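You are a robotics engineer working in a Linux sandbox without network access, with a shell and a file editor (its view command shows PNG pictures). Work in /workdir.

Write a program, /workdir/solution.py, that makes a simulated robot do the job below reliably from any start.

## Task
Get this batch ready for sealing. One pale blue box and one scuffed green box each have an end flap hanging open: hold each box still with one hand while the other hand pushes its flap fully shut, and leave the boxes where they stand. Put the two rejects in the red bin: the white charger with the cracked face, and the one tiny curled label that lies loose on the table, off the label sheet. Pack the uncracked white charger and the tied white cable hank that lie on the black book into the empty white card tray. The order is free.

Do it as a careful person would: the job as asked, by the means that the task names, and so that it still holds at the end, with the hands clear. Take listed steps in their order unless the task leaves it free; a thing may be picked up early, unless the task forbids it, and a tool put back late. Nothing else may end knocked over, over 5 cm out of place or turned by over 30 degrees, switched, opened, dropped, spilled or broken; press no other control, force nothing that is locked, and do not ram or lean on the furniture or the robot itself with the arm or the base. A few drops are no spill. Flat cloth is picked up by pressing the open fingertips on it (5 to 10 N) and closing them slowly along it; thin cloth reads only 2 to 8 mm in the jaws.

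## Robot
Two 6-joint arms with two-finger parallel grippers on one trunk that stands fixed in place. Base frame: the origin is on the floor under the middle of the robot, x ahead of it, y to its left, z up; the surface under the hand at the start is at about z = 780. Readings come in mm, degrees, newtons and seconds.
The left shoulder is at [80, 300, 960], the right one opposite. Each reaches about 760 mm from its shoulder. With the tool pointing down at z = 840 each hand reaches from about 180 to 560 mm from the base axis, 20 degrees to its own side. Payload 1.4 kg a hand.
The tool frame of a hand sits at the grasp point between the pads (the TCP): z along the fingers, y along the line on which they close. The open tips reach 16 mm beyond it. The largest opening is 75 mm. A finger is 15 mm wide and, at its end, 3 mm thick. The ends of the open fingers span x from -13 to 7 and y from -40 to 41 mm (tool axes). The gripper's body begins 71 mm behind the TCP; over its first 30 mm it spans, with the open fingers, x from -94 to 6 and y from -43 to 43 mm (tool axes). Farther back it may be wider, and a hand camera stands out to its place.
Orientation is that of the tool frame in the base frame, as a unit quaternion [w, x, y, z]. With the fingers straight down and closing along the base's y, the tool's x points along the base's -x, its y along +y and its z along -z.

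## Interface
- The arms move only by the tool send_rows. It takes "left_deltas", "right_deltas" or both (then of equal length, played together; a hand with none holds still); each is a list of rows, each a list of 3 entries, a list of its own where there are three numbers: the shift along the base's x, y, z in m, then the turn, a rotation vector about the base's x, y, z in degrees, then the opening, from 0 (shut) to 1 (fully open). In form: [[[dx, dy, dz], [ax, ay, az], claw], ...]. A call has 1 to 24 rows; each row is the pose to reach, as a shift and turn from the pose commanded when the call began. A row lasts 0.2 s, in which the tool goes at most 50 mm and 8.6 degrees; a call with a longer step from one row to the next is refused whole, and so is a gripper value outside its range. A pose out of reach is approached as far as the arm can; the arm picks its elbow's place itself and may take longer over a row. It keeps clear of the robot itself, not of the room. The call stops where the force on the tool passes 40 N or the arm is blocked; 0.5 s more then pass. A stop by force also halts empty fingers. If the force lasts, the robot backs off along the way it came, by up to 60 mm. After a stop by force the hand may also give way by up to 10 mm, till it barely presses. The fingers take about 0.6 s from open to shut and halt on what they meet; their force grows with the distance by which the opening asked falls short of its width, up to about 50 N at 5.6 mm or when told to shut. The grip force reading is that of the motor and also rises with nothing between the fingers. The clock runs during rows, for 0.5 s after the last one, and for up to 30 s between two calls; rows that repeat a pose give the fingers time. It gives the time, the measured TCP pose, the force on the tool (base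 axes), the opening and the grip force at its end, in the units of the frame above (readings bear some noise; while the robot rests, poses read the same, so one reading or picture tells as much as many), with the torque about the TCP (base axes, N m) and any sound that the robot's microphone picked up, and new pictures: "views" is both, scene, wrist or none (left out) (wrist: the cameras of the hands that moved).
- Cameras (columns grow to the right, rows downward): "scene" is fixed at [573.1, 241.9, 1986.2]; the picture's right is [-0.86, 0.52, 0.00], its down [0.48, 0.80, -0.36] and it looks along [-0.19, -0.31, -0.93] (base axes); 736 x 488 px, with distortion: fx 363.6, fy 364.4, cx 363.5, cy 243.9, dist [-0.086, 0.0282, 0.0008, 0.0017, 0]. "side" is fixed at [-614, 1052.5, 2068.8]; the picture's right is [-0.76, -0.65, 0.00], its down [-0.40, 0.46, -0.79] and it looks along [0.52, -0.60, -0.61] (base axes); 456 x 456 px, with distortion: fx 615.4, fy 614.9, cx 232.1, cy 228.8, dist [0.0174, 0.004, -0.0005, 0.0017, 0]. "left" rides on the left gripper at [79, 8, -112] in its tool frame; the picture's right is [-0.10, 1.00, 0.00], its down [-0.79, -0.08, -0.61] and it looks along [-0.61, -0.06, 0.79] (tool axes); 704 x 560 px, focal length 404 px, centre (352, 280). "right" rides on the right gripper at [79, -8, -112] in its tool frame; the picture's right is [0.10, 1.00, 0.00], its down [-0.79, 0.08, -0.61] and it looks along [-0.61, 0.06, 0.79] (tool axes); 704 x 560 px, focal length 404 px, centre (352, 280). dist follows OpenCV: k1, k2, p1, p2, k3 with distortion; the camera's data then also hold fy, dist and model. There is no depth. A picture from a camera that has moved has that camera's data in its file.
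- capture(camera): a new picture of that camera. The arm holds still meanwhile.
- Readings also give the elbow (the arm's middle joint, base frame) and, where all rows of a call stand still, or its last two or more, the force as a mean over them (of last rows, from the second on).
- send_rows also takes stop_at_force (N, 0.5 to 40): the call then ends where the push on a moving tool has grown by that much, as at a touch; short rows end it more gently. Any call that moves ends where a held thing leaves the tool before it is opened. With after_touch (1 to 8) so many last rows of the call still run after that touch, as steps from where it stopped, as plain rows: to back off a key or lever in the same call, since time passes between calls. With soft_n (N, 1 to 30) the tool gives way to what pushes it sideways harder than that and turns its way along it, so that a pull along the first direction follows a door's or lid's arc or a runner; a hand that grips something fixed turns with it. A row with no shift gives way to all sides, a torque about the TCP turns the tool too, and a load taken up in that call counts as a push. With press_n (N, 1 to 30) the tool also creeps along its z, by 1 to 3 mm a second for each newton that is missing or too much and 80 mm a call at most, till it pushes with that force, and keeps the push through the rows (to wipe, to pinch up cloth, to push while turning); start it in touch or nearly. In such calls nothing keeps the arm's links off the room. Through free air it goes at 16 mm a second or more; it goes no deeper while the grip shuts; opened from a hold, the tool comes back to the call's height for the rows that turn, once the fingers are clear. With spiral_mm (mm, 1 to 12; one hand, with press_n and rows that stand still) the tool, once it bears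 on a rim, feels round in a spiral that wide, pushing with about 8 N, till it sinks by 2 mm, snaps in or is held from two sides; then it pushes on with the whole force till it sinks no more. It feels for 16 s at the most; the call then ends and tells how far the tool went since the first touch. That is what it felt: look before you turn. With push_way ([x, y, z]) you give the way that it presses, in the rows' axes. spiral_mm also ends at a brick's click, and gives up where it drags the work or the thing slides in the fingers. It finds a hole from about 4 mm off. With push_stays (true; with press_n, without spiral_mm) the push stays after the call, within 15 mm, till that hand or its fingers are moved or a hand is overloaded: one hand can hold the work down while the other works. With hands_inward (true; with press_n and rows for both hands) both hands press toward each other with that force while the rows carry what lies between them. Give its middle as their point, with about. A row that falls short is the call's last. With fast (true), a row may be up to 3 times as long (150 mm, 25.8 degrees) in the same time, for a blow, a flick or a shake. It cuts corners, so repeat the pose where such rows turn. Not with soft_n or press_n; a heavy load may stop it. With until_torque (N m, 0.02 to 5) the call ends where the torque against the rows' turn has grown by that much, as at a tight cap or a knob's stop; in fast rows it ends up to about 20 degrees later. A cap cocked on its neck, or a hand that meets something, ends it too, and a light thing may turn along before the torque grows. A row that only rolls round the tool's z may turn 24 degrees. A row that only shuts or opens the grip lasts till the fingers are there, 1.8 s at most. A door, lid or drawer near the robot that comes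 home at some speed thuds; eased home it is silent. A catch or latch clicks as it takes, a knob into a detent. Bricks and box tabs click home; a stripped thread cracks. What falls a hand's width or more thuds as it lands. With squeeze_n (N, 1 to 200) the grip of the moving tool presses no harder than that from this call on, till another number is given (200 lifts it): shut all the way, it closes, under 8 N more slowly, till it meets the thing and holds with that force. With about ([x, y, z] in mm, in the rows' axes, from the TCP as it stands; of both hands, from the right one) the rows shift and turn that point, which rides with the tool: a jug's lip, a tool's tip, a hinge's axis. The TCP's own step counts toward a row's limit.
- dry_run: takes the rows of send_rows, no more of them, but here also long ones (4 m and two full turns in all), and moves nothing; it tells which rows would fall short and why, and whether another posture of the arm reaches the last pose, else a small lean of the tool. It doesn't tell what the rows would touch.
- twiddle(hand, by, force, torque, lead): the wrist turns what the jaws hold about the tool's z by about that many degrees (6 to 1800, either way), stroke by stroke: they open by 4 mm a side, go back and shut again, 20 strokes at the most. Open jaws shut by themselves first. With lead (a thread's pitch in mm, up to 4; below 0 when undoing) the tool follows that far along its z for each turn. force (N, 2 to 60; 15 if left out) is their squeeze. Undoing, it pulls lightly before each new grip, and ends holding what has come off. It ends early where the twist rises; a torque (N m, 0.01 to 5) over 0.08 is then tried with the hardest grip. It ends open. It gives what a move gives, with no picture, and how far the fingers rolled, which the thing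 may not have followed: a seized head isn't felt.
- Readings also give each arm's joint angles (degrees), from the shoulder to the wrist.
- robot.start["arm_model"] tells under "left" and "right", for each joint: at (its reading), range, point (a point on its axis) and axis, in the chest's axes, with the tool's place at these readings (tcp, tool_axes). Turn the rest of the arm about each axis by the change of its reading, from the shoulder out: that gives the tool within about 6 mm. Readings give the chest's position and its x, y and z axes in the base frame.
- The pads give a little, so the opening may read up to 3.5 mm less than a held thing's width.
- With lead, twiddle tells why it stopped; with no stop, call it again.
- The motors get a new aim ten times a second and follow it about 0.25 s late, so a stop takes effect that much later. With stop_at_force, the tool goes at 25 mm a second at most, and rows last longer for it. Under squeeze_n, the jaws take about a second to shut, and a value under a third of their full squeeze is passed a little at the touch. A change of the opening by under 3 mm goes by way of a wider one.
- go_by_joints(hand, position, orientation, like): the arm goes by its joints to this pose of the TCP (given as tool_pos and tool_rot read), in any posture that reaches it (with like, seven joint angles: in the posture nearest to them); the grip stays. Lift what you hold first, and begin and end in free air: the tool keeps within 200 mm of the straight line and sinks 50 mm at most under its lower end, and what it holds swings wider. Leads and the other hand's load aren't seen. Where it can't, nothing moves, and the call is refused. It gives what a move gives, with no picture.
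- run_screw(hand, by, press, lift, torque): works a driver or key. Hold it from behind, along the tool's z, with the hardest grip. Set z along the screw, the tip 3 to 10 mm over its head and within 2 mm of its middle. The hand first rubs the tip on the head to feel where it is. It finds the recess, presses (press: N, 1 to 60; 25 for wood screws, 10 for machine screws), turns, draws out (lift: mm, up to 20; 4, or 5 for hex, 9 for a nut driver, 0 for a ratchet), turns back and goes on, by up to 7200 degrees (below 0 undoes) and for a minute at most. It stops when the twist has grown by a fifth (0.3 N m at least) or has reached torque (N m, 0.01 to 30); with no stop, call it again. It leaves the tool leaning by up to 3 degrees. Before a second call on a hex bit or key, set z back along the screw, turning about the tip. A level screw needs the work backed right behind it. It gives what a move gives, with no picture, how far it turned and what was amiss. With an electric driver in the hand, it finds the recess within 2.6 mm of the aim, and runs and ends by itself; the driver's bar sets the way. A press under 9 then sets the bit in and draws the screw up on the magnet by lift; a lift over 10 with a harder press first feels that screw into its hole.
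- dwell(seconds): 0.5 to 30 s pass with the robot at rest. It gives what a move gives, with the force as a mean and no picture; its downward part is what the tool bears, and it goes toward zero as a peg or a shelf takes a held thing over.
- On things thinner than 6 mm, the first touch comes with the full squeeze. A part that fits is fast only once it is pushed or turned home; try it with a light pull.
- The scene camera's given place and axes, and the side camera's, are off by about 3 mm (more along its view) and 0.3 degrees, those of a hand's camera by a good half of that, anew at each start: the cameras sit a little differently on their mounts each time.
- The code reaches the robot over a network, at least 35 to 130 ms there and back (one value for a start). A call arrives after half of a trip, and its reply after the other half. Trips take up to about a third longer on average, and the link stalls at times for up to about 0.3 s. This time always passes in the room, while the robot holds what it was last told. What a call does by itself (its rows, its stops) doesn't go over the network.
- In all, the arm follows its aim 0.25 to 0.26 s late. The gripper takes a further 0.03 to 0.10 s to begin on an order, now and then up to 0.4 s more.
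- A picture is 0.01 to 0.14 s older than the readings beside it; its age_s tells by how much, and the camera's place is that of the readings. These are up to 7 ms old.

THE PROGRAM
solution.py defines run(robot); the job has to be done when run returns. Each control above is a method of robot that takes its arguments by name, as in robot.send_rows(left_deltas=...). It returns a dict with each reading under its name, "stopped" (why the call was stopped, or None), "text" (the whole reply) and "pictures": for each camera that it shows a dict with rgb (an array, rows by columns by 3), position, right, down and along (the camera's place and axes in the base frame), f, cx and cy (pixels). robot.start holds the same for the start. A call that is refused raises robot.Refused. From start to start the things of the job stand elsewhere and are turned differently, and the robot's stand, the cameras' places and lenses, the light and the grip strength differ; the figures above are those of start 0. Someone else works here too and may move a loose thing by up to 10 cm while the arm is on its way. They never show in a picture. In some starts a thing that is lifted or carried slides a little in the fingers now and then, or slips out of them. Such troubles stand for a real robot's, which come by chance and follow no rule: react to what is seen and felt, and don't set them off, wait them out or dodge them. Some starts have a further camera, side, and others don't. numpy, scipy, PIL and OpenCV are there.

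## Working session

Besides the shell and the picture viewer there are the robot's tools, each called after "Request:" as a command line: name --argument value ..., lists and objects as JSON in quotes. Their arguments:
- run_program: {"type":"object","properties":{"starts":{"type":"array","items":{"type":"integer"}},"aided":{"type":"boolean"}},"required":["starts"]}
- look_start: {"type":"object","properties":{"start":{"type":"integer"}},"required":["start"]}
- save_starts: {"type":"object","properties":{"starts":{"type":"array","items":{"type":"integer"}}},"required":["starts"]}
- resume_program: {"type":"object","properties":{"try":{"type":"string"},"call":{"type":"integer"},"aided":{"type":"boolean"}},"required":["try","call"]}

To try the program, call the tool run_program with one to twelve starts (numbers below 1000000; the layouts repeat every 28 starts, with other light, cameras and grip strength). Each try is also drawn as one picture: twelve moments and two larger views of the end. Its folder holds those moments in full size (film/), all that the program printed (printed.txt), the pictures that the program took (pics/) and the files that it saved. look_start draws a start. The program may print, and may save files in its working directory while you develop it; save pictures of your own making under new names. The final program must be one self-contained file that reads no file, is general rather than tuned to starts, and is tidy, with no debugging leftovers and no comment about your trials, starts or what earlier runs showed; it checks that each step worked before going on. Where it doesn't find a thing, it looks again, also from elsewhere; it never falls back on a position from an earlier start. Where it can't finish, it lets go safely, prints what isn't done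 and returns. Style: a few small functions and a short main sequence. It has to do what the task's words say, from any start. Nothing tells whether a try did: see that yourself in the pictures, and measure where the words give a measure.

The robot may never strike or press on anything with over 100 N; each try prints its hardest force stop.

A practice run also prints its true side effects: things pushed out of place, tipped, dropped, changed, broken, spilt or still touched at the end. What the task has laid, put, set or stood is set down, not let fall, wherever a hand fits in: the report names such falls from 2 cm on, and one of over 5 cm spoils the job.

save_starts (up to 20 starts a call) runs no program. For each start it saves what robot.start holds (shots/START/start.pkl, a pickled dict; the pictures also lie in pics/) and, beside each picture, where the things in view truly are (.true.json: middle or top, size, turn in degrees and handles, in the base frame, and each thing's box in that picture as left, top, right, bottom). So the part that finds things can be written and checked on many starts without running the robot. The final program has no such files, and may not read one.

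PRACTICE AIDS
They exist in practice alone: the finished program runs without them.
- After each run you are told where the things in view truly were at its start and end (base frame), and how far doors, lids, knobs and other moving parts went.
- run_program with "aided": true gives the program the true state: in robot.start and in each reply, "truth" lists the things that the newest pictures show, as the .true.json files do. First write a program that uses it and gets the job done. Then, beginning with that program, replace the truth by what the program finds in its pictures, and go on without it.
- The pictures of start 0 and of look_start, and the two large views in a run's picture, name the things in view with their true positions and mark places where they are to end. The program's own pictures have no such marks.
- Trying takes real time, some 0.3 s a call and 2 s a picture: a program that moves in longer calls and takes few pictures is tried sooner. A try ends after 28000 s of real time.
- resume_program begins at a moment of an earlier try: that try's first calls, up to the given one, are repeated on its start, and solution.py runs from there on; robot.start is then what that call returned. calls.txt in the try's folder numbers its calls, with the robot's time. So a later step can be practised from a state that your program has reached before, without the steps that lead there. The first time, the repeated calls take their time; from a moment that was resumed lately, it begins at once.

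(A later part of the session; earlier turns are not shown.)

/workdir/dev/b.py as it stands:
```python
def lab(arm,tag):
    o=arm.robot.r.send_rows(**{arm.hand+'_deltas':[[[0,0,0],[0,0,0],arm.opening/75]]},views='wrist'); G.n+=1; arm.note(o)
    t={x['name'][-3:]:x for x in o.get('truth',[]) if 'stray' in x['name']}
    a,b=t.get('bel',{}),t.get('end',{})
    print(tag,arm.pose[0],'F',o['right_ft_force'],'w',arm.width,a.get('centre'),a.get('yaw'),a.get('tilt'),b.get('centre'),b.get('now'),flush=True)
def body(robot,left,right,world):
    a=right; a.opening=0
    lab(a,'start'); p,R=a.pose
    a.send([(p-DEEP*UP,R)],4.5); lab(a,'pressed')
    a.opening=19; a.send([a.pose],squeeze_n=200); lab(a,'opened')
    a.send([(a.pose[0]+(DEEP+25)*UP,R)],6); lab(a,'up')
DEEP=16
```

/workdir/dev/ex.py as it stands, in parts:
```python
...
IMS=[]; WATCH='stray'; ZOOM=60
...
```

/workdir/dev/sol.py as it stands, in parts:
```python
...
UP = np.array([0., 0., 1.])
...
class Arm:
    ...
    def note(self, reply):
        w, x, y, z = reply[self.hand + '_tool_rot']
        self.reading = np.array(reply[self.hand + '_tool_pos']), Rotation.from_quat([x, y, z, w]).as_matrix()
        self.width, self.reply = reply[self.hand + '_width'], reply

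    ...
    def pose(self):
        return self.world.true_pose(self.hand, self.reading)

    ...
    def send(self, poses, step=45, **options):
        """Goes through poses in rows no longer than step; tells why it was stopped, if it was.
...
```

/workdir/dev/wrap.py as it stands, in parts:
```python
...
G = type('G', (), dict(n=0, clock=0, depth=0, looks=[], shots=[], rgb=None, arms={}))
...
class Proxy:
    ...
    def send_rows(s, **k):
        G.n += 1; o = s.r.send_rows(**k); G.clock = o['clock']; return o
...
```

```bash
cd /workdir; cat src/d_plan.py; cat src/f_find.py
```

```text
# ---------------------------------------------------------------- planning

# A plan holds poses from high above down to the goal, their cost, and the opening to come down with.
Plan = namedtuple('Plan', 'poses cost width')
# A held thing: its name, its origin and axes in the tool frame, and the plan that took it.
Load = namedtuple('Load', 'name origin axes plan')
PAD = np.array([-1., 0., 6.])
HOVER, HOLDING_FORCE = 8, 11


def corners(load):
    """Points all over a held thing, in the tool frame."""
    points = [grid(*[np.linspace(-h, h, 2 + int(h / 12)) for h in b.half]) @ b.axes.T + b.centre
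              for b in SOLIDS.get(load.name, SHAPES[load.name])]
    return np.concatenate(points) @ load.axes.T + load.origin


def hand_balls(width, load=None):
    """The hand, and what it holds, as centres and radii in the tool frame."""
    fingers = [(x, side * (width / 2 + y), z, 0)
               for z, rear, front, thick in finger_sections((16, 9, 1, -8, -17, -26, -36, -46, -55))
               for x in np.linspace(rear, front, 2 + int((front - rear) / 24))
               for side in (-1, 1) for y in (0, thick)]
    balls = np.concatenate([
        fingers, grid(np.linspace(-91, 2, 7), np.linspace(-1, 1, 7) * (width / 2 + 22), [-62], [6]),
        grid(np.linspace(-87, -2, 6), span(38, 19), (-76, -94), [9]),
        grid([-44], [0], (-115, -145, -175), [34]), grid((5, 25, 45, 65), [0], [-117], [11]),
        [(84, 0, -119, 19)]])
    balls[:, 3] += .03 * (16 - balls[:, 2])
    if load:
        balls = np.r_[balls, np.pad(corners(load), ((0, 0), (0, 1)))]
    return balls[:, :3], balls[:, 3]


def body_balls(hand, pose, balls):
    """The hand's balls at these poses, with those of wrist, forearm and upper arm."""
    _, (shoulder, _), (elbow, _), (neck, _), (wrist, ahead), _ = joint_lines(hand, *pose)
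    arm = np.stack([wrist + 75 * ahead, wrist + 35 * ahead, *np.linspace(neck, elbow, 6),
                    *np.linspace(elbow, shoulder, 6)[1:-1]], 1)
    return (np.concatenate([balls[0] @ inverse(pose[1]) + pose[0][:, None], arm], 1),
            np.r_[balls[1], 42, 42, np.full(6, 51), np.full(4, 35)])


def bulk(arm, pose, balls):
    """An arm's balls as they truly lie, and as the robot's own guard reckons them from the readings."""
    guarded = np.r_[balls[0], [WRIST + (0, 0, 75)]], np.r_[balls[1], 55]
    return body_balls(arm.hand, pose, balls), body_balls(arm.hand, arm.world.reading(arm.hand, pose), guarded)


def swept(arm, poses, width):
    """The bulk of an arm in all these poses, with its berth."""
    both = bulk(arm, tuple(map(np.array, zip(*poses))), hand_balls(width, arm.load))
    return [(centres.reshape(-1, 3), np.tile(radii, len(poses)) + berth)
            for (centres, radii), berth in zip(both, (6, arm.berth))]


def clearance(arm, pose, balls, obstacles, other=None):
    """The room, up to 30 mm, that the arm has at each pose, also from the other arm's bulk."""
    centres, radii = body_balls(arm.hand, pose, balls)
    gaps = np.full(centres.shape[:2], 30.) + radii
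    for b in obstacles:
        near = centres[..., 2] < b.centre[2] + abs(b.axes[2]) @ b.half + gaps
        gaps[near] = np.minimum(gaps[near], distance(centres[near], b))
    room = (gaps - radii).min(1)
    for (centres, radii), (points, sizes) in zip(bulk(arm, pose, balls), other) if other else ():
        for group in (sizes < 36, sizes >= 36):
            gaps, index = cKDTree(points[group]).query(centres, distance_upper_bound=85 + sizes[group].max())
            room = np.minimum(room, (gaps - np.r_[sizes[group], 0][index] - radii).min(1))
    return room


def within_reach(coords):
    """The same arm coordinates, drawn in and pitched up as far as the arm's limits ask."""
    coords = np.array(coords)
    for _ in range(3):
        pitch = np.radians(coords[..., 3])
        level = np.sqrt(np.maximum(496 ** 2 - (coords[..., 2] + NECK * np.cos(pitch)) ** 2, 0))
        coords[..., 1] = np.minimum(coords[..., 1], level + 20 + NECK * np.sin(pitch))
        coords[..., 3] = np.maximum(coords[..., 3], 87 - arm_plane(coords)[2])
    return coords


def stops(top, rim=0):
    """The stops on the way down past a top or a rim: each one's height over the goal, and how far
    it is drawn back toward the wrist. Drawn back, the camera sees the near side of a wide rim."""
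    heights = np.r_[max(95, top + 40), top + 15, np.linspace(top + 3, 0, 3 + int(top / 50))]
    backs = np.maximum(heights - max(42, top - 40), 0)
    backs[:2] += rim
    heights[1:3] += rim / 10
    return list(zip(heights, backs))


def way_in(arm, positions, axes, halts):
    """Poses at these stops over goals. Those that are drawn back keep within the arm's reach."""
    poses = []
    for height, back in halts:
        pose = positions + height * UP - back * axes[..., 2] * (1, 1, 0), axes
        poses.append(arm.posed(within_reach(arm.coords(pose))) if back else pose)
    return poses


def choose(arm, stages, cost, room):
    """The cheapest way through the stages, counting the wrist's turn, limits and tight room.

    stages(index) gives poses, the goal last, and room(index) the clearance, for some candidates.
    """
    def cramped(spare):
        return np.where(spare > 0, 16 * np.exp(-abs(spare) / 6), np.inf)

    index = np.flatnonzero(np.isfinite(cost))
    goals = stages(index)[-1]
    cost[index] += .03 * norm(turn_between(arm.pose[1], goals[1]))
    least = cost[index] + cramped(slack(arm.coords(goals)))
    index, least = index[np.argsort(least)], np.sort(least)
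    best, lowest = None, np.inf
    for first in range(0, min(len(index), 6000), 100):
        if least[first] >= lowest:
            break
        batch = index[first:first + 100]
        free, spare = room(batch), np.min([slack(arm.coords(pose)) for pose in stages(batch)], 0)
        total = np.where(free > 0, cost[batch] + cramped(spare) + 30 * np.exp(-abs(free) / 3), np.inf)
        if total.min() < lowest:
            best, lowest = batch[total.argmin()], total.min()
    if best is None:
        raise Trouble('the %s hand has no way there' % arm.hand)
    return [(positions[0], axes[0]) for positions, axes in stages([best])], lowest


def plan_descent(arm, positions, axes, cost, width, halts, obstacles):
    """The best of these goals to come down to from above."""
    balls = hand_balls(width, arm.load)

    def stages(index):
        return way_in(arm, positions[index], axes[index], halts)

    def room(index):
        return np.min([clearance(arm, pose, balls, obstacles) for pose in stages(index)], 0)

    return Plan(*choose(arm, stages, cost, room), width)


def plan_view(arm, target, twist=0):
    """A pose from which the hand's camera looks down on a point."""
    bearing = azimuth(target - root(arm.hand))
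    twists, tilts, aways = grid(span(80, 10), np.arange(0, 51, 5), np.arange(70, 260, 15)).T
    axes = facing(bearing + twists, tilts)
    positions = target - axes[..., 2] * aways[:, None]
    obstacles, eyes = arm.world.obstacles(), positions + axes @ arm.eye[0]
    cost = .1 * abs(twists - twist) + .15 * abs(tilts - 10) + .05 * abs(aways - 145)
    cost += 10 * np.any([hidden(eyes, target + 8 * UP, b) for b in obstacles], 0)
    tall = [b._replace(half=b.half + 25) for b in obstacles]
    return plan_descent(arm, positions, axes, cost, 75, [(0, 0)], tall).poses[0]


def plan_grasp(arm, name, tilt_wanted):
    """A grasp from above, across the thing's width.

    The label is pinched by the faces of its raised half, or by its edges if it lies face down.
    The fingertips stay level and off the table, since they would rub it down for good.
    """
    world, flat = arm.world, 'label' in name
    skews, tilts, leans = grid(np.arange(0, 360, 10 if flat else 180), np.arange(-20, 56, 5),
                               span(4 if flat else 16, 4)).T
    axes = facing(world.places[name][2] + skews + 90, tilts, leans)
    middle = world.point(name, (0, -2, 0) if flat else (0, 0, size(name)[2] / 2))
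    positions = middle - axes @ (TIP if flat else PAD)
    cost = (1 + flat) * (.25 * abs(tilts - tilt_wanted) + .9 * abs(leans))
    cost += .4 * abs(wrap(skews - 90 * (name == 'label'), 180))
    plans = []
    for gap, price in ((20, 0), (12, 5)):
        width = GRIP_WIDTH[name] + gap
        tips = grid((-4, 6), (-width / 2 - 2, width / 2 + 2), [16]) @ inverse(axes) + positions[:, None]
        lift = np.maximum(world.bases[name] + (.53 * size(name)[2] if flat else 3) - tips[..., 2].min(1), 0)
        try:
            plans.append(plan_descent(arm, positions + lift[:, None] * UP, axes, cost + price, width,
                                      stops(size(name)[2]), world.obstacles()))
        except Trouble as trouble:
            failure = trouble
    if not plans:
        raise failure
    return min(plans, key=lambda plan: plan.cost)


def tray_spots(world, name):
    """Headings in the tray's axes, points for the thing's middle, and what each costs."""
    first = not any(world.holds('tray', other) for other in GRIP_WIDTH)
    quarter, skew, along, aside = grid((0, 90, 180, 270), span(12, 6), span(8, 8), span(39, 3)).T
    points = apply(rot('z', quarter), np.c_[along, aside, 0 * aside])
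    wall = np.where(quarter % 180, *size('tray')[:2]) - GRIP_WIDTH[name] / 2 - 17
    cost = .2 * abs(skew) + .1 * abs(along) + first * (.8 * abs(abs(aside) - wall) - .8 * wall)
    return quarter + skew, points, np.where(abs(aside) > 5, cost, np.inf)


def bin_spots():
    """Headings in the bin's axes, points for the gripper's middle, and what each costs."""
    quarter, skew, x, y, drop = grid((0, 90, 180, 270), span(20, 10), span(10, 10), span(60, 15), (0, 14, 34)).T
    return quarter + skew, np.c_[x, y, drop], .1 * abs(skew) + .1 * abs(x) + .03 * abs(y) + 2 * drop


def plan_set_down(arm, container):
    """A pose that sets the held thing on the floor of the tray or the bin."""
    world, load, deep = arm.world, arm.load, container == 'bin'
    headings, points, costs = bin_spots() if deep else tray_spots(world, load.name)
    slants = grid(np.arange(-10, 41, 10), span(16, 16)) if deep else grid(np.arange(0, 56, 5), span(30, 10))
    spot, slant = grid(np.flatnonzero(np.isfinite(costs)), np.arange(len(slants))).astype(int).T
    axes = facing(world.places[container][2] + headings[spot], *slants[slant].T)
    width = GRIP_WIDTH[load.name] + 7
    held = corners(load)
    middle = (held.min(0) + held.max(0)) / 2
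    positions = world.point(container, points[spot]) - axes @ ((-44, 0, -45) if deep else middle)
    tips = grid((-4, 6), (-width / 2 - 3, width / 2 + 3), [17.5])
    lowest = (axes[:, 2] @ np.r_[held, tips].T).min(1)
    positions[:, 2] = TABLE + SUPPORTS[container] + points[spot, 2] - lowest
    fall = axes[:, 2] @ middle - lowest - size(load.name)[2] / 2
    cost = costs[spot] + fall * (.5 if deep else 1.2) + .1 * abs(slants[slant, 1])
    halts = stops(size(container)[2], 0 if deep else 55)
    return plan_descent(arm, positions, axes, cost, width - 6, halts, world.obstacles())._replace(width=width)


def tilt_for(world, hand, container):
    """About the least tilt of the tool with which the hand reaches into a container."""
    tilts = np.arange(0, 51, 5)
    target = world.point(container, (0, 0, 20))
    axes = facing(azimuth(target - root(hand)), tilts)
    short = slack(arm_coords(hand, target - axes @ PAD, axes)) < 25
    return 0 if container == 'bin' else min(5 * short.sum(), 45)


def flap_track(name, angles):
    """Where, in a box's axes, a fingertip bears on the flap as it stands at these angles."""
    hinge, length, sense = FLAPS[name][:3]
    edge = apply(rot('x', sense * np.asarray(angles)), (0, 0, sense * length))
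    return hinge + edge * ((1, 1, .7) if sense > 0 else .76) - 5 * UP * (sense > 0)


def plan_push(arm, name, other=None):
    """A way for the shut fingers to go tip first along the flap's arc, from above to shut."""
    world, balls = arm.world, hand_balls(0)
    inward = rot('z', world.places[name][2])[:, 1]
    twists, tilts, leans, aside = grid(span(90, 10), np.arange(0, 56, 5), span(40, 10), span(15, 15)).T
    axes = facing(azimuth(inward) + twists, tilts, leans)
    fingers = balls[0][balls[1] < 1.3]
    forward = inward @ axes @ fingers.T
    lead = forward[:, fingers[:, 2] > 15].max(1) - forward[:, fingers[:, 2] < -5].max(1)
    offset = aside[:, None] * np.cross(inward, UP) - axes @ TIP - 3 * inward
    track = world.point(name, flap_track(name, np.linspace(HANGING + 18, 0, 9)))
    start = track[0] - 8 * inward
    obstacles = [b for b in world.obstacles() if not any(
        np.allclose(b.centre, part.centre) for part in world.blocks(name)[1:])]

    def stages(index):
        return (way_in(arm, start + offset[index], axes[index], [(70, 70), (0, 0)])
                + [(point + offset[index], axes[index]) for point in track])

    def room(index):
        poses = stages(index)
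        poses = [poses[0], poses[1], poses[6], (poses[-1][0] - 7 * inward, poses[-1][1])]
        return np.min([clearance(arm, pose, balls, obstacles, other) for pose in poses], 0)

    cost = 3 * np.maximum(3 - lead, 0) + .03 * abs(twists) + .08 * abs(leans) + .1 * abs(aside) + .05 * tilts
    return Plan(*choose(arm, stages, cost, room), 0)


def plan_hold(arm, name, other=None):
    """A way to press both fingertips on a box's top, clear of the other arm."""
    (half_x, half_y, top), balls, obstacles = size(name), hand_balls(24), arm.world.obstacles()
    headings, tilts, x, y = grid(np.arange(0, 360, 15), np.arange(0, 51, 5), span(half_x - 24, 17),
                                 span(half_y - 24, 14)).T
    axes = facing(headings, tilts)
    positions = arm.world.point(name, np.c_[x, y, np.full(len(x), top)]) - axes @ (5, 0, 16)

    def stages(index):
        touch = positions[index], axes[index]
        return way_in(arm, *touch, [(HOVER + 65, 65), (HOVER, 0)]) + [pressing(arm.hand, touch, HOLDING_FORCE)]

    def room(index):
        return np.min([clearance(arm, pose, balls, blocks, other)
                       for pose, blocks in zip(stages(index), (obstacles, obstacles, []))], 0)

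    return Plan(*choose(arm, stages, .1 * tilts + .1 * abs(x) + .03 * abs(y), room), 24)


def plan_route(arm, goal, width):
    """The lowest way over everything from the present pose to a goal, in steps of one row."""
    hand, balls, obstacles = arm.hand, hand_balls(width, arm.load), arm.world.obstacles()
    other = swept(arm.other, [arm.other.pose], arm.other.width)
    ends = np.array([arm.coords(arm.pose), arm.coords(goal)])
    cramped = min(clearance(arm, arm.posed(ends[:1]), balls, obstacles, other)[0], 0)
    best, widest = None, -np.inf
    for radius, level in itertools.product((np.inf, 260), (0, 40, 80, 130, 190)):
        over = ends.copy()
        over[:, 1] = np.minimum(ends[:, 1], radius)
        over[:, 2] = np.maximum(ends[:, 2], max(ends[:, 2].min() + level, min(ends[:, 2].max(), 150)))
        turns = [ends[0], *within_reach(over), ends[1]]
        coords = np.concatenate([rows_between(hand, a, b) for a, b in zip(turns, turns[1:])] + [ends[1:]])
        positions, axes = arm.posed(coords)
        wanted = np.minimum(norm(positions - arm.pose[0]) / 4 + cramped, norm(positions - goal[0]) / 4)
        room = (clearance(arm, (positions, axes), balls, obstacles, other) - np.minimum(wanted - 4, 22)).min()
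        room = min(room, slack(coords).min() - min(slack(ends).min(), 4) + 3)
        if room > widest:
            best, widest = (positions, axes), room
        if room > 0:
            break
    if widest < -12:
        raise Trouble('the %s hand finds no free way' % hand)
    return best


def rows_between(hand, a, b):
    positions, axes = arm_pose(hand, np.linspace(a, b, 41))
    steps = max(norm(np.diff(positions, axis=0)).max() / 32, norm(turn_between(axes[:-1], axes[1:])).max() / 6.5)
    return np.linspace(a, b, int(np.ceil(40 * steps - 1e-6)) + 1)[1:]


# ---------------------------------------------------------------- finding

TABLE_AREA = np.array([(220, -740, -190), (820, 640, 190)])
SURVEY = {'left': (('book', 0), ('tray', -40), ('green box', 30), ('blue box', -20)),
          'right': (('blue box', 30), ('green box', -30), ('cracked charger', 40), ('bin', -20))}
# The likeness from which a thing counts as seen, and under which a container counts as gone.
SEEN = {'blue box': .42, 'green box': .42, 'blue stack': .3, 'green stack': .3, 'book': .42, 'sheet': .42,
        'tray': .45, 'bin': .6, 'hank': .38, **dict.fromkeys(FORMS['label'], .72),
        **dict.fromkeys(FORMS['charger'] + FORMS['cracked charger'], .48)}
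GONE = {'tray': .28, 'bin': .6}


def apart(a, b):
    """How far two places differ, a degree counting like a millimetre."""
    return max(norm(a[:2] - b[:2]), abs(wrap(a[2] - b[2])))


def may_lie_on(name, under):
    return name in GRIP_WIDTH and under in (('bin',) if name in REJECTS else ('book', 'tray'))


def best_place(world, picture, name, area):
    """Where in an area a thing shows best, off the other things, and how well."""
    def allowed(points):
        if name in FLAPS:
            return np.max([norm(points - root(hand)[:2]) for hand in SIDE], 0) < 735
        others = [other for other in world.places if other != name and not may_lie_on(name, other)
                  and not may_lie_on(other, name)]
        return np.all([points[:, 0] > 200] + [world.beside(other, points) > 3 for other in others], 0)

    if name == 'bin':
        return locate_bin(picture, area)
    if name in FLAPS and name in world.places:
        area = np.c_[area[:, :2], around(world.places[name], 0, min(np.ptp(area[:, 2]) / 2, 60))[:, 2]]
    place, score = locate(picture, name, area, partial(world.support, name), world.flaps.get(name, 0), allowed)
    if name in world.places and name not in ONE_WAY:
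        place[2] = world.places[name][2] + wrap(place[2] - world.places[name][2], 180)
    return place, score


def find(world, picture, name, area, strictness=1.):
    """Takes a thing's place from a picture; tells whether it shows there."""
    place, score = best_place(world, picture, name, area)
    seen = score > strictness * SEEN[name]
    if seen:
        world.put(name, place)
    return seen


def in_place(world, picture, name):
    """Whether a landmark shows where it stood. Where it clearly shows better, it gets its new place."""
    known = world.places[name]
    there = best_place(world, picture, name, around(known, 7, 4))[1]
    place, score = best_place(world, picture, name, around(known, 120, 45))
    moved = apart(place, known) > 8 and score > max(SEEN[name], there + (.05 if name == 'bin' else .12))
    if moved:
        world.put(name, place)
    world.forget(world.slot[name], .98)
    return not moved and there > GONE.get(name, -1)


def scene_picture(robot, world):
    """A picture of the scene camera, its pose corrected, and that pose for any error."""
    picture = Picture(robot.capture(camera='scene')['pictures']['scene'])
    picture.tones -= table_tone([picture])
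    position, axes = picture.position, picture.axes

    def aim(error):
        return position + error[3:], turn(error[:3]) @ axes

    picture.position, picture.axes = aim(world.state[world.slot['scene']])
    return picture, aim


def overview(robot, world):
    """Finds the larger things in a picture of the scene camera."""
    picture, aim = scene_picture(robot, world)
    for name in ('blue box', 'green box', 'blue stack', 'green stack', 'book', 'sheet', 'tray', 'bin'):
        find(world, picture, name, TABLE_AREA)
    world.observe(picture, 'scene', aim)
    return picture


def survey(arm):
    """Looks at the landmarks from several sides, to learn the arm's errors and its camera's."""
    world, shots = arm.world, []
    for name, twist in SURVEY[arm.hand]:
        if name in world.places:
            with suppress(Trouble):
                arm.travel(plan_view(arm, world.point(name), twist), 75)
            shots.append((arm.capture(), arm.reading, name))
    mean = copy.copy(shots[0][0])
    mean.tones = np.mean([picture.tones for picture, *_ in shots], 0)
    arm.eye = arm.eye[0] + mount_shift(arm.hand, mean), arm.eye[1]
    for picture, reading, _ in shots:
        world.observe(picture, arm.hand, arm.frame(picture, reading))
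    arm.zero = table_tone([picture for picture, *_ in shots])
    for picture, _, name in shots:
        picture.tones -= arm.zero
        if name in LANDMARKS:
            in_place(world, picture, name)
    return shots[0][0]


def sight(arm, name, close=False):
    """Looks from where the hand is and updates a thing's place; tells whether it may still be there."""
    world = arm.world
    if name not in LANDMARKS:
        picture, place = arm.look(), world.places[name]
        return (world.screened(name, picture.position)
                or not close and find(world, picture, name, around(place, 120))
                or find(world, picture, name, around(place, 20 if close else 6, 25), .6))
    picture = arm.capture()
    aim = arm.frame(picture, arm.reading)
    steady = arm.other.preload is not None or in_place(world, picture, name)
    world.observe(picture, arm.hand, aim)
    return steady


def hints(arm, name):
    """Points to look at for a thing: where it was, what the scene camera shows, then all over."""
    world = arm.world
    if name in world.places:
        yield world.places[name][:2]
    elif world.trace is not None:
        yield world.trace
    if may_lie_on(name, 'book') and 'book' in world.places:
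        yield from world.point('book', grid([0], (-55, 55), [0]))[:, :2]
    park(arm, arm.other)
    picture = scene_picture(arm.robot, world)[0]
    if 'label' in name:
        others = set(world.places) - {name}
        yield from [point for point in specks(picture, TABLE_AREA)
                    if not any(world.beside(other, point[None])[0] < 8 for other in others)][:6]
    else:
        yield best_place(world, picture, name, TABLE_AREA)[0][:2]
    if may_lie_on(name, 'bin') and 'bin' in world.places and world.trace is not None:
        yield from world.point('bin', grid([0], (-60, 60), [0]))[:, :2]
    yield from grid((380, 560), np.arange(550, -250, -180) * SIDE[arm.hand])


def look_for(arm, forms, point):
    """Looks at a point, and once more at a doubtful find. Gives the form that shows, if one does."""
    world = arm.world
    for _ in range(2):
        arm.travel(plan_view(arm, np.r_[point, TABLE]), 75)
        picture = arm.look()
        fits = {form: best_place(world, picture, form, around(point, 130)) for form in forms}
        form = max(fits, key=lambda form: fits[form][1])
        place, score = fits[form]
        fell_here = world.trace is not None and norm(place[:2] - world.trace) < 60
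        if score > SEEN[form] * (.85 if fell_here else 1):
            world.put(form, place)
            return form
        if score < .8 * SEEN[form] or norm(place[:2] - point) < 20:
            break
        point = place[:2]
    return None


def search(arm, *forms):
    """Finds a thing anew and gives its form. The bin is too large for a hand's camera to show both its ends."""
    if forms == ('bin',):
        park(arm, arm.other)
        if find(arm.world, scene_picture(arm.robot, arm.world)[0], 'bin', TABLE_AREA):
            return 'bin'
    for point in hints(arm, forms[0]):
        with suppress(Trouble):
            if form := look_for(arm, forms, point):
                return form
    raise Missing('the %s was not found' % forms[0])


def lies_there(world, picture, name, container):
    """Whether something stands out from the even floor of the tray or the bin where a thing should lie."""
    xs, ys = (span(max(half + 4, 20), 1) for half in size(name)[:2])
    points = world.point(name, grid(xs, ys, [size(name)[2] / 2]))
    tones = picture.at(points).reshape(len(xs), len(ys), 3)
    detail = norm(tones - gaussian_filter(tones, (3, 3, 0))).ravel() > .15
    for wall in placed(SOLIDS[container], world.places[container]):
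        detail &= ~hidden(points, picture.position, wall._replace(half=wall.half + 6))
    return detail.sum() > 30


def shows_shut(world, picture, name):
    """Whether a box's colour covers its end up to the top, and nothing of the table before it."""
    half_x, half_y, top = size(name)
    rows = [(-half_y - 7, 0)] + [(-half_y, z) for z in np.linspace(top / 2, top - 5, 4)]
    tones = picture.at(world.point(name, [grid(span(half_x - 10, 3), [y], [z]) for y, z in rows]))
    alike = match(tones, np.array(SHAPES[name][0].colour))
    coloured = (alike > .2).sum(1) > (alike <= .2).sum(1)
    return coloured[1:].all() and not coloured[0]
```

```bash
cd /workdir; sed -n '/> pick_up right label/,/> pick_up right cracked/p' runs/038_start42/log.txt | cut -c1-220; cat runs/038_start42/printed.txt | tail -20; sed -n 50,70p runs/038_start42/calls.txt | cut -c1-200
```

```text
> pick_up right label bin @34
  plan_grasp right label [ 475.5 -245.8  800.3] head 110 tilt -0 lean 0 w 32 cost 15 slack 19 0.5s
    35 113.3 r 20 [ 475.5 -245.8  895.3] err [ 0.  -0.4  2.3] 0.9 F [0.5 0.4 2.3] w 31.9  
  look 36 right True 0.90/42 jump [-0.5 -0.5  1.4] 0.2
  best 36 label [ 484.8 -248.4   87.9] 0.67 d [  6.6  -0.8 177.6] 5.1s
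  best 36 label [ 478.2 -248.2  -90.5] 0.65 d [ 0.  -0.6 -0.8] 0.8s
    37 121.8 r 2 [ 475.5 -246.3  823.4] err [2.1 1.4 0.8] 0.7 F [1.2 0.  1.9] w 31.9  
  look 38 right True 0.78/23 jump [-0.3 -0.   1. ] 0.2
  best 38 label [ 477.1 -248.8  -90.1] 0.62 d [-1.1 -0.6  0.4] 5.5s
    39 128.9 r 1 [ 474.4 -246.9  811.4] err [-1.   0.3 -0.2] 0.2 F [-0.3  0.1  2.5] w 31.9 G 
    40 130.0 r 1 [ 474.4 -246.9  805.8] err [-1.2  0.3 -1.2] 0.4 F [-1.4 -0.3  1.1] w 31.9 G 
    41 130.8 r 1 [ 474.4 -246.9  800.3] err [2.  1.6 1.1] 0.4 F [ 0.4 -0.8  3.5] w 31.9 G 
    42 131.5 r 1 [ 474.4 -246.9  800.3] err [-1.5 -1.2 -0.9] 0.4 F [-2.7  0.2  1.3] w 31.9 G 
    43 132.4 r 1 [ 474.4 -246.9  799.4] err [-0.1  0.3 -1.5] 0.2 F [ 3.9  1.5 -0.8] w 31.9 G 
  =lower -2.4320776466859115
    44 134.9 r 1 [ 474.3 -246.6  797.9] err [ 1.6 -0.1  0. ] 0.3 F [ 0.5 -0.3  0.2] w 3.2 G 
    45 138.5 r 5 [ 474.4 -246.9  895.3] err [-6.  -1.4 -9.6] 1.9 F [ 0.1  0.4 -2.4] w 0.0  
    46 139.2 r 1 [ 474.4 -246.9  895.3] err [-0.3  0.5  0.3] 0.3 F [ 5.2  1.1 -1.8] w 0.0  
  look 47 right True 0.90/50 jump [ 0.4 -0.5 -0.3] 0.3
  best 47 label [ 473.9 -246.6   88.7] 0.36 d  4.5s
> set_down right bin @47
  plan_set_down right bin [ 479.3 -446.4  802.2] head 71 tilt -10 lean 0 w 19 cost 8 slack 9 3.2s
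    48 149.7 r 10 [ 496.1 -435.2  966.3] err [6.1 0.5 9.6] 1.6 F [-1.1 -0.3  1.4] w 0.0  
    49 150.5 r 1 [ 496.1 -435.2  966.3] err [-1.4  0.8 -5.1] 0.8 F [4.9 0.2 1.6] w 0.0  
  best 50 bin [ 487.4 -425.5  160.5] 1.00 d [1. 1. 0.] 0.1s
  best 50 bin [ 486.4 -428.5  160.5] 0.99 d [ 0. -2.  0.] 0.2s
  =in_place True
  look 50 right True 1.00/18 jump [-0.4 -0.3 -2.9] 0.3
    51 152.4 r 2 [ 484.1 -437.8  942.2] err [ 0.6 -0.   6.2] 1.3 F [1.1 0.6 0.9] w 0.0  
    52 153.2 r 1 [ 484.1 -437.8  942.2] err [-1.4  0.3 -0.2] 0.5 F [-2.1  0.9  1.2] w 0.0  
  best 53 bin [ 486.9 -425.9  160.7] 0.98 d [-1.  1.  0.] 0.1s
  best 53 bin [ 487.9 -424.9  160.7] 0.98 d [0. 2. 0.] 0.2s
  =in_place True
  look 53 right True 1.00/16 jump [ 0.  -0.   0.3] 0.1
    54 154.8 r 1 [ 482.7 -439.6  930.2] err [ 0.8  0.5 -2.5] 0.4 F [ 3.6 -0.1  1.6] w 0.0 G 
    55 156.8 r 1 [ 480.8 -444.8  898.2] err [-0.  -0.9  0.1] 0.4 F [2.1 0.3 1.8] w 0.0 G 
    56 158.9 r 1 [ 480.2 -446.6  866.2] err [-0.6  0.1  0.1] 0.6 F [4.2 0.3 0.6] w 0.0 G 
    57 161.1 r 1 [ 480.2 -446.6  834.2] err [ 2.7 -0.7  4.2] 0.6 F [-2.4  0.4  2.1] w 0.0 G 
    58 162.1 r 1 [ 480.2 -446.6  834.2] err [ 0.5 -1.5  0.1] 0.2 F [ 0.  -0.3  1.3] w 0.0 G 
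    59 164.2 r 1 [ 480.2 -446.6  802.2] err [-0.4  0.2  1.9] 0.4 F [ 1.1 -0.4  2.3] w 0.0 G 
    60 165.0 r 1 [ 480.2 -446.6  802.2] err [-0.9  0.1 -1.7] 0.5 F [-2.9 -0.8  1.1] w 0.0 G 
  =lower -1.7427132819066173
    61 165.9 r 1 [ 479.3 -446.5  800.5] err [-0.  -0.5  0.2] 0.3 F [0.8 0.1 1.3] w 18.9 G 
    63 172.4 r 7 [ 496.9 -435.4  966.3] err [ -3.7  -1.2 -12.1] 1.8 F [-1.8 -0.1 -2.2] w 18.9  
    64 173.2 r 1 [ 496.9 -435.4  966.3] err [ 1.3  0.2 -0.1] 0.1 F [-3.7  0.5 -3.1] w 18.9  
  look 65 right True 1.00/15 jump [-0.4  0.1 -0.7] 0.1
  =lies_there False
    66 177.2 r 16 [ 448.9 -441.3  956.3] err [0.6 0.9 2.2] 1.3 F [ 9.6 -2.5  2.9] w 74.8  
  look 67 right True 0.94/33 jump [ 0.7  0.9 -0.1] 0.2
  =lies_there False
> search right label label face down @67
    68 178.5 r 2 [ 451.3 -442.2  937.6] err [-1.1  0.2  1.3] 0.6 F [ 4.6 -1.7  2.4] w 74.8  
  look 69 right True 0.90/31 jump [0.1 0.  0.2] 0.1
  best 69 label [ 391.9 -581.5   81.5] 0.33 d  4.2s
  best 69 label face down [ 408.3 -562.  -114.3] 0.38 d  4.6s
    70 191.3 r 16 [ 114.6 -535.6  972.5] err [ 2.5 -1.8  1.5] 1.0 F [ 0.9 -3.3  0.6] w 74.8  
    73 197.6 r 25 [ 575.1 -298.9  960.2] err [-1.2  0.9  4.6] 0.6 F [-5.9 -0.7 -1.7] w 74.8  
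  look 74 right True 0.90/21 jump [-0.4 -0.5  0.2] 0.3
  best 74 label [ 660.  -384.1  162.5] 0.68 d  3.5s
  best 74 label face down [ 654.9 -388.9  -47.6] 0.63 d  2.8s
    75 206.5 r 9 [ 473.5 -367.6  967.1] err [ 2.6  1.7 -7.1] 0.9 F [ 4.8 -0.5  0.4] w 74.8  
    76 207.2 r 1 [ 473.5 -367.6  967.1] err [-1.9  0.3 -1. ] 0.4 F [ 1.6  0.9 -0.8] w 74.8  
  look 77 right True 0.96/48 jump [-0.1 -0.   0. ] 0.1
  best 77 label [ 577.4 -273.9   89.6] 0.34 d  3.9s
  best 77 label face down [ 576.6 -272.6  -93. ] 0.49 d  2.9s
    78 215.8 r 5 [ 436.2 -472.4  967.1] err [-2.1 -1.5 -0.3] 0.4 F [ 3.2 -2.1  0.6] w 74.8  
  look 79 right True 0.85/27 jump [ 0.4 -0.1  0.5] 0.1
  best 79 label [ 489.  -616.   146.6] 0.40 d  4.5s
  best 79 label face down [ 485.5 -616.    -9.1] 0.49 d  3.5s
    80 225.6 r 5 [ 354.  -529.7  967.1] err [0.2 1.1 2.5] 0.4 F [ 6.9 -4.8  2.8] w 74.8  
  look 81 right True 0.84/50 jump [0.5 0.1 0.9] 0.4
  best 81 label [ 297.2 -644.5  102.3] 0.35 d  4.1s
  best 81 label face down [ 292.9 -600.7   -0.9] 0.39 d  4.0s
    82 236.2 r 8 [ 355.4 -364.6  922.8] err [ 0.1 -1.5  3.7] 0.8 F [-0.7  0.3 -0.6] w 74.8  
  look 83 right True 0.87/54 jump [ 0.  -1.   2.2] 0.4
  best 83 label [ 385.7 -377.6   92.1] 0.40 d  4.8s
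  best 83 label face down [ 396.6 -314.7  -98.9] 0.45 d  4.5s
    84 247.8 r 8 [ 356.2 -198.2  922.8] err [0.6 1.5 2.2] 0.5 F [ 0.7 -1.2  2. ] w 74.8  
  look 85 right True 0.85/92 jump [-0.6  0.1  1.2] 0.3
  best 85 label [ 290.7  -79.3 -176.4] 0.41 d  4.9s
  best 85 label face down [290.9 -79.7   3.2] 0.56 d  4.9s
    86 260.0 r 8 [361.3 -26.9 922.8] err [ 0.1 -0.3 -0.2] 0.5 F [-2.4 -2.7 -0.6] w 74.8  
  look 87 right True 0.92/86 jump [0.4 0.5 0.5] 0.2
  best 87 label [507.   78.8 169. ] 0.43 d  5.1s
  best 87 label face down [504.7  42.4 -92.2] 0.55 d  4.2s
    88 271.6 r 8 [352.1 129.  916.3] err [-0.9 -0.1  1.8] 0.2 F [-2.3 -2.8  0.2] w 74.8  
  look 89 right True 0.81/70 jump [-0.7 -0.7 -0.3] 0.2
  best 89 label [375.6 155.4 -87.2] 0.65 d  5.7s
  best 89 label face down [508.4  56.6 -88.1] 0.57 d  5.0s
    91 289.4 r 29 [ 466.  -590.8  957.5] err [  2.3  -1.4 -12.3] 1.6 F [ 1.1  0.4 -1.2] w 74.8  
    92 290.2 r 1 [ 466.  -590.8  957.5] err [-0.1  1.1  1.3] 0.2 F [ 2.3 -1.3 -0.3] w 74.8  
  look 93 right True 0.65/34 jump [ 0.3 -0.1  1.6] 0.5
  best 93 label [ 656.  -524.7    6.9] 0.49 d  4.6s
  best 93 label face down [ 590.1 -539.6 -146.1] 0.58 d  4.4s
    94 300.4 r 2 [ 476.3 -594.2  960.2] err [-1.9 -0.  11.4] 1.2 F [-3.9  5.6 -1.9] w 74.8  
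    95 301.2 r 1 [ 476.3 -594.2  960.2] err [ 0.3  0.7 -2.2] 0.3 F [ 0.9 -1.8  1.6] w 74.8  
  look 96 right True 0.72/29 jump [ 0.3 -0.8 -0.4] 0.1
  best 96 label [ 656.5 -523.     9.4] 0.49 d  4.3s
  best 96 label face down [ 591.5 -537.9 -128. ] 0.59 d  3.5s
    97 312.3 r 12 [ 519.  -364.3  934.5] err [-1.  -0.3 -7.9] 1.1 F [ 6.2 -0.8  0.9] w 74.8  
    98 313.0 r 1 [ 519.  -364.3  934.5] err [-0.1 -1.  -1.1] 0.3 F [11.3 -3.9  2.1] w 74.8  
  look 99 right True 1.00/17 jump [-0.5 -0.5 -0.9] 0.1
  best 99 label [ 582.  -240.1  171.1] 0.38 d  4.3s
  best 99 label face down [ 580.9 -244.3 -100.7] 0.49 d  4.4s
   100 324.1 r 8 [ 523.3 -198.1  920.1] err [0.8 3.  9. ] 1.3 F [ 1.  -1.6  2. ] w 74.8  
   101 324.9 r 1 [ 523.3 -198.1  920.1] err [-1.   0.5 -0.1] 0.3 F [-10.8  -2.1  -3.3] w 74.8  
  look 102 right True 0.90/79 jump [-0.5  1.2 -0. ] 0.3
  best 102 label [ 566.9 -239.6   13.5] 0.43 d  5.2s
  best 102 label face down [ 564.9 -236.9  -68.9] 0.52 d  5.5s
   103 338.0 r 8 [507.  -40.7 911.4] err [ 1.1 -2.9 -1.6] 0.3 F [1.5 0.5 0.5] w 74.8  
  look 104 right True 0.81/108 jump [-0.5 -0.8 -0.3] 0.4
  best 104 label [ 491.7   11.3 -170.7] 0.59 d  4.6s
  best 104 label face down [ 488.    84.8 -175.6] 0.55 d  3.9s
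   105 348.4 r 5 [465.5 -15.6 920.1] err [ 1.9 -0.8  1.3] 0.8 F [-2.2 -1.8 -0.8] w 74.8  
  look 106 right True 0.89/101 jump [ 0.  -0.8 -0.3] 0.3
  best 106 label [ 455.8  -16.2 -101. ] 0.62 d  4.6s
  best 106 label face down [458.9 -16.   -5.9] 0.62 d  4.3s
   107 359.7 r 8 [492.1 106.2 891.1] err [-0.5  1.4  1.7] 0.8 F [2.5 1.1 1.3] w 74.8  
  look 108 right True 0.69/70 jump [ 0.7 -0.3 -1.1] 0.3
  best 108 label [498.7 174.  -98.5] 0.70 d  4.7s
  best 108 label face down [613.1 127.8 -39.9] 0.59 d  3.8s
   109 369.8 r 4 [449.4 120.8 905.6] err [-1.1 -1.4  0.8] 0.6 F [-4.5 -6.  -0.6] w 74.8  
  look 110 right True 0.73/79 jump [-0.1  0.3 -0.1] 0.1
  best 110 label [ 501.1  162.8 -107.5] 0.66 d  4.7s
  best 110 label face down [568.4 231.5 -66.3] 0.57 d  4.6s
!! search right label label face down the label was not found
> pick_up right cracked charger bin @110
Not done: bin the label, since the label was not found.
50 150.5 s capture
51 152.4 s send_rows
52 153.2 s send_rows
53 153.2 s capture
54 154.8 s send_rows
55 156.8 s send_rows
56 158.9 s send_rows
57 161.1 s send_rows
58 162.1 s send_rows
59 164.2 s send_rows
60 165.0 s send_rows
61 165.9 s send_rows
62 171.3 s send_rows
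63 172.4 s send_rows
64 173.2 s send_rows
65 173.2 s capture
66 177.2 s send_rows
67 177.3 s capture
68 178.5 s send_rows
69 178.6 s capture
70 191.3 s send_rows
```

```bash
cd /workdir/dev; sed -n 52,62p ../runs/038_start48/calls.txt; grep -n "^    5[5-9]" ../runs/038_start48/log.txt | cut -c1-160; python3 ex.py 038_start42 53 b.py
```

```text
52 151.7 s send_rows
53 153.8 s send_rows
54 156.1 s send_rows
55 158.2 s send_rows
56 160.4 s send_rows
57 161.4 s send_rows
58 166.8 s send_rows
59 168.0 s send_rows
60 168.8 s send_rows
61 168.9 s capture
62 173.5 s send_rows
105:    55 158.2 r 1 [ 349.3 -562.7  835.9] err [ 0.8 -0.3  0.8] 0.1 F [ 1.6 -1.3  1.2] w 0.0 G 
106:    56 160.4 r 1 [ 349.3 -562.7  803.9] err [ 0.  -1.1  0.4] 0.1 F [0.1 0.6 1.6] w 0.0 G 
108:    57 161.4 r 1 [ 349.3 -563.8  804.3] err [-0.3  0.2 -1. ] 0.0 F [0.2 0.7 1.5] w 19.1 G 
109:    59 168.0 r 7 [ 354.3 -549.7  968.9] err [ -4.    1.  -11.8] 2.0 F [ 0.2 -0.9 -2.3] w 19.1  
```

Request:
resume_program --try "038_start42" --call 60 --aided true

```text
start 42: the program ran to its end; ended at 172 s after 7 calls; force stops 0; side effects: label stray is still touched; label stray end is still touched; picture: runs/040_start42/film.png
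truly, at the start (base frame, mm): unsealed speaker box middle [570.0, -110.0, 811.0], turned -90.0 degrees; flap of the unsealed speaker box middle [479.0, -110.0, 801.0], turned to 51.4 degrees (shut 0.0, open 70.0); scuffed charger box middle [420.0, 60.0, 799.0], turned 0.0 degrees; flap of the scuffed charger box middle [420.0, -28.0, 802.0], turned to 47.6 degrees (shut 0.0, open 70.0); cracked wall charger middle [526.0, -216.0, 793.0], turned -162.0 degrees; reject bin top [483.0, -430.0, 784.0], turned 161.0 degrees; curled stray label middle [480.0, -250.0, 780.0], turned -90.0 degrees; wall charger middle [514.0, 407.0, 806.0], turned -127.0 degrees; card tray inside top [600.0, 33.0, 782.0], turned -121.0 degrees; tied cable hank middle [587.0, 324.0, 801.0], turned 116.0 degrees; rear flap of the scuffed charger box middle [420.0, 134.0, 796.0], turned to 0.0 degrees (shut 0.0, open 70.0); curled stray label end middle [474.0, -250.0, 784.0], turned to -64.0 degrees (shut 0.0, open 90.0); tally book middle [550.0, 370.0, 786.0], turned 0.0 degrees; reject bin middle [483.0, -430.0, 842.0], turned 161.0 degrees; card tray middle [420.0, 60.0, 796.0], turned 0.0 degrees; pocket speaker middle [576.0, -110.0, 805.0], turned -90.0 degrees
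truly, at the end (base frame, mm): unsealed speaker box middle [570.0, -110.0, 811.0], turned -90.0 degrees; flap of the unsealed speaker box middle [479.0, -110.0, 801.0], turned to 51.4 degrees (shut 0.0, open 70.0); scuffed charger box middle [420.0, 60.0, 799.0], turned 0.0 degrees; flap of the scuffed charger box middle [420.0, -28.0, 802.0], turned to 47.6 degrees (shut 0.0, open 70.0); cracked wall charger middle [526.0, -216.0, 793.0], turned -162.0 degrees; reject bin top [483.0, -430.0, 784.0], turned 160.0 degrees; curled stray label middle [460.0, -445.0, 803.0], turned -109.0 degrees; wall charger middle [514.0, 407.0, 806.0], turned -127.0 degrees; card tray inside top [600.0, 33.0, 782.0], turned -121.0 degrees; tied cable hank middle [587.0, 324.0, 801.0], turned 116.0 degrees; reject bin middle [483.0, -430.0, 842.0], turned 160.0 degrees; curled stray label end middle [465.0, -446.0, 807.0], turned to 88.6 degrees (shut 0.0, open 90.0); flap of the sealed speaker box marked e middle [708.0, -416.0, 812.0], turned to 0.0 degrees (shut 0.0, open 70.0); flap of the loosely sealed speaker box middle [707.0, -422.0, 874.0], turned to -0.0 degrees (shut 0.0, open 70.0); flap of the sealed speaker box marked d middle [709.0, -330.0, 812.0], turned to 0.0 degrees (shut 0.0, open 70.0); flap of the sealed speaker box marked f middle [708.0, -331.0, 874.0], turned to -0.0 degrees (shut 0.0, open 70.0)
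truly, parts that move: flap of the unsealed speaker box turns from 0 (shut) to 70 (open) degrees: 51.4 at the start, 51.4 to 51.4 on the way, 51.4 at the end; flap of the scuffed charger box turns from 0 (shut) to 70 (open) degrees: 47.6 at the start, 47.6 to 47.6 on the way, 47.6 at the end; rear flap of the scuffed charger box turns from 0 (shut) to 70 (open) degrees: 0 at the start, 0 to 0 on the way, 0 at the end; curled stray label end turns from 0 (shut) to 90 (open) degrees: -64 at the start, -89.1 to 92 on the way, 88.6 at the end; flap of the sealed speaker box marked f turns from 0 (shut) to 70 (open) degrees: -0 at the start, -0 to -0 on the way, -0 at the end; flap of the sealed charger box marked c turns from 0 (shut) to 70 (open) degrees: 0 at the start, 0 to 0 on the way, 0 at the end; end of the label in the first column of the first  turns from 0 (shut) to 90 (open) degrees: -0 at the start, -0 to -0 on the way, -0 at the end; end of the label in the second column of the first turns from 0 (shut) to 90 (open) degrees: -0 at the start, -0 to -0 on the way, -0 at the end
start [ 479.2 -446.7  800.6] F [-4.2, 0.5, 2.0] w 0.0 [472.0, -451.0, 786.0] -109.0 160 None None
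pressed [ 479.5 -450.3  799.2] F [-1.9, 1.1, 6.1] w 0.0 [473.0, -454.0, 786.0] -109.0 160 None None
opened [ 484.7 -451.6  798.7] F [-0.6, 1.2, 6.0] w 18.9 [469.0, -453.0, 786.0] -110.0 167 [474.0, -454.0, 790.0] 88.3
up [ 476.  -445.1  817.1] F [-1.7, 1.2, -1.6] w 18.9 [460.0, -445.0, 803.0] -109.0 168 [465.0, -446.0, 807.0] 88.6
```

```bash
cd /workdir/dev; cat > b.py <<'E'
def lab(arm,tag):
    o=arm.robot.r.send_rows(**{arm.hand+'_deltas':[[[0,0,0],[0,0,0],arm.opening/75]]},views='wrist'); G.n+=1; arm.note(o)
    t={x['name'][-3:]:x for x in o.get('truth',[]) if 'stray' in x['name']}
    a,b=t.get('bel',{}),t.get('end',{})
    im=(255*(o['pictures'][arm.hand]['rgb'][...,::-1]/255)**.65).astype(np.uint8)
    im=cv2.resize(im[232-ZOOM-10:232+ZOOM-10,352-ZOOM:352+ZOOM],(200,200),interpolation=cv2.INTER_CUBIC); cv2.putText(im,tag,(5,20),0,.6,(0,255,255),2); IMS.append(im)
    print(tag,arm.pose[0],'F',o['right_ft_force'],'w',arm.width,a.get('centre'),a.get('yaw'),a.get('tilt'),b.get('centre'),b.get('now'),flush=True)
def body(robot,left,right,world):
    a=right; a.opening=0
    lab(a,'start'); p,R=a.pose
    print(R)
    a.opening=19; a.send([a.pose],squeeze_n=200); lab(a,'opened')
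    a.send([(p+12*UP,R)],6); lab(a,'up')
    for i in range(4):
        a.note(robot.r.dwell(seconds=15)); lab(a,'wait')
    a.opening=40; a.send([a.pose]); lab(a,'wide')
E
python3 ex.py 038_start42 53 b.py
```

```text
(no output)
```

Request:
resume_program --try "038_start42" --call 60 --aided true

```text
start 42: the program ran to its end; ended at 237 s after 15 calls; force stops 0; side effects: label stray is still touched; label stray end is still touched; picture: runs/041_start42/film.png
truly, at the start (base frame, mm): unsealed speaker box middle [570.0, -110.0, 811.0], turned -90.0 degrees; flap of the unsealed speaker box middle [479.0, -110.0, 801.0], turned to 51.4 degrees (shut 0.0, open 70.0); scuffed charger box middle [420.0, 60.0, 799.0], turned 0.0 degrees; flap of the scuffed charger box middle [420.0, -28.0, 802.0], turned to 47.6 degrees (shut 0.0, open 70.0); cracked wall charger middle [526.0, -216.0, 793.0], turned -162.0 degrees; reject bin top [483.0, -430.0, 784.0], turned 161.0 degrees; curled stray label middle [480.0, -250.0, 780.0], turned -90.0 degrees; wall charger middle [514.0, 407.0, 806.0], turned -127.0 degrees; card tray inside top [600.0, 33.0, 782.0], turned -121.0 degrees; tied cable hank middle [587.0, 324.0, 801.0], turned 116.0 degrees; rear flap of the scuffed charger box middle [420.0, 134.0, 796.0], turned to 0.0 degrees (shut 0.0, open 70.0); curled stray label end middle [474.0, -250.0, 784.0], turned to -64.0 degrees (shut 0.0, open 90.0); tally book middle [550.0, 370.0, 786.0], turned 0.0 degrees; reject bin middle [483.0, -430.0, 842.0], turned 161.0 degrees; card tray middle [420.0, 60.0, 796.0], turned 0.0 degrees; pocket speaker middle [576.0, -110.0, 805.0], turned -90.0 degrees
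truly, at the end (base frame, mm): unsealed speaker box middle [570.0, -110.0, 811.0], turned -90.0 degrees; flap of the unsealed speaker box middle [479.0, -110.0, 801.0], turned to 51.4 degrees (shut 0.0, open 70.0); scuffed charger box middle [420.0, 60.0, 799.0], turned 0.0 degrees; flap of the scuffed charger box middle [420.0, -28.0, 802.0], turned to 47.6 degrees (shut 0.0, open 70.0); cracked wall charger middle [526.0, -216.0, 793.0], turned -162.0 degrees; reject bin top [483.0, -430.0, 784.0], turned 160.0 degrees; curled stray label middle [449.0, -444.0, 790.0], turned -109.0 degrees; wall charger middle [514.0, 407.0, 806.0], turned -127.0 degrees; card tray inside top [600.0, 33.0, 782.0], turned -121.0 degrees; tied cable hank middle [587.0, 324.0, 801.0], turned 116.0 degrees; reject bin middle [483.0, -430.0, 842.0], turned 160.0 degrees; curled stray label end middle [454.0, -445.0, 795.0], turned to 88.4 degrees (shut 0.0, open 90.0); flap of the sealed speaker box marked e middle [708.0, -416.0, 812.0], turned to 0.0 degrees (shut 0.0, open 70.0); flap of the loosely sealed speaker box middle [707.0, -422.0, 874.0], turned to -0.0 degrees (shut 0.0, open 70.0); flap of the sealed speaker box marked d middle [709.0, -330.0, 812.0], turned to 0.0 degrees (shut 0.0, open 70.0); flap of the sealed speaker box marked f middle [708.0, -331.0, 874.0], turned to -0.0 degrees (shut 0.0, open 70.0)
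truly, parts that move: flap of the unsealed speaker box turns from 0 (shut) to 70 (open) degrees: 51.4 at the start, 51.4 to 51.4 on the way, 51.4 at the end; flap of the scuffed charger box turns from 0 (shut) to 70 (open) degrees: 47.6 at the start, 47.6 to 47.6 on the way, 47.6 at the end; rear flap of the scuffed charger box turns from 0 (shut) to 70 (open) degrees: 0 at the start, 0 to 0 on the way, 0 at the end; curled stray label end turns from 0 (shut) to 90 (open) degrees: -64 at the start, -64 to 88.8 on the way, 88.4 at the end; flap of the sealed speaker box marked e turns from 0 (shut) to 70 (open) degrees: 0 at the start, 0 to 0 on the way, 0 at the end; flap of the loosely sealed speaker box turns from 0 (shut) to 70 (open) degrees: -0 at the start, -0 to -0 on the way, -0 at the end; flap of the sealed speaker box marked d turns from 0 (shut) to 70 (open) degrees: 0 at the start, 0 to 0 on the way, 0 at the end; flap of the sealed speaker box marked f turns from 0 (shut) to 70 (open) degrees: -0 at the start, -0 to -0 on the way, -0 at the end
start [ 479.2 -446.7  800.6] F [-4.2, 0.5, 2.0] w 0.0 [472.0, -451.0, 786.0] -109.0 160 None None
[[-0.3 -0.9 -0.1]
 [-0.9  0.3 -0.2]
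 [ 0.2  0.  -1. ]]
opened [ 479.3 -447.   800.6] F [-1.3, -0.2, 1.8] w 18.9 [463.0, -449.0, 786.0] -109.0 163 [468.0, -449.0, 790.0] 88.7
up [ 473.7 -446.   802.1] F [0.0, 0.4, -1.0] w 18.9 [457.0, -448.0, 787.0] -109.0 162 [463.0, -448.0, 791.0] 88.8
wait [ 474.5 -445.8  802.5] F [-0.7, -1.3, -1.2] w 18.9 [458.0, -448.0, 788.0] -109.0 167 [463.0, -449.0, 792.0] 88.5
wait [ 475.1 -446.1  803.6] F [-0.3, -0.4, -1.1] w 18.9 [459.0, -448.0, 789.0] -109.0 167 [464.0, -449.0, 793.0] 88.5
wait [ 475.7 -446.1  804. ] F [-0.6, 0.8, -0.9] w 18.9 [460.0, -448.0, 790.0] -109.0 167 [465.0, -449.0, 794.0] 88.3
wait [ 476.1 -446.1  804.5] F [-0.2, 1.0, -1.1] w 18.9 [460.0, -448.0, 790.0] -109.0 167 [465.0, -449.0, 794.0] 88.2
wide [ 475.3 -446.   804.7] F [-1.3, -0.3, -0.5] w 40.0 [449.0, -444.0, 790.0] -109.0 166 [454.0, -445.0, 795.0] 88.4
```

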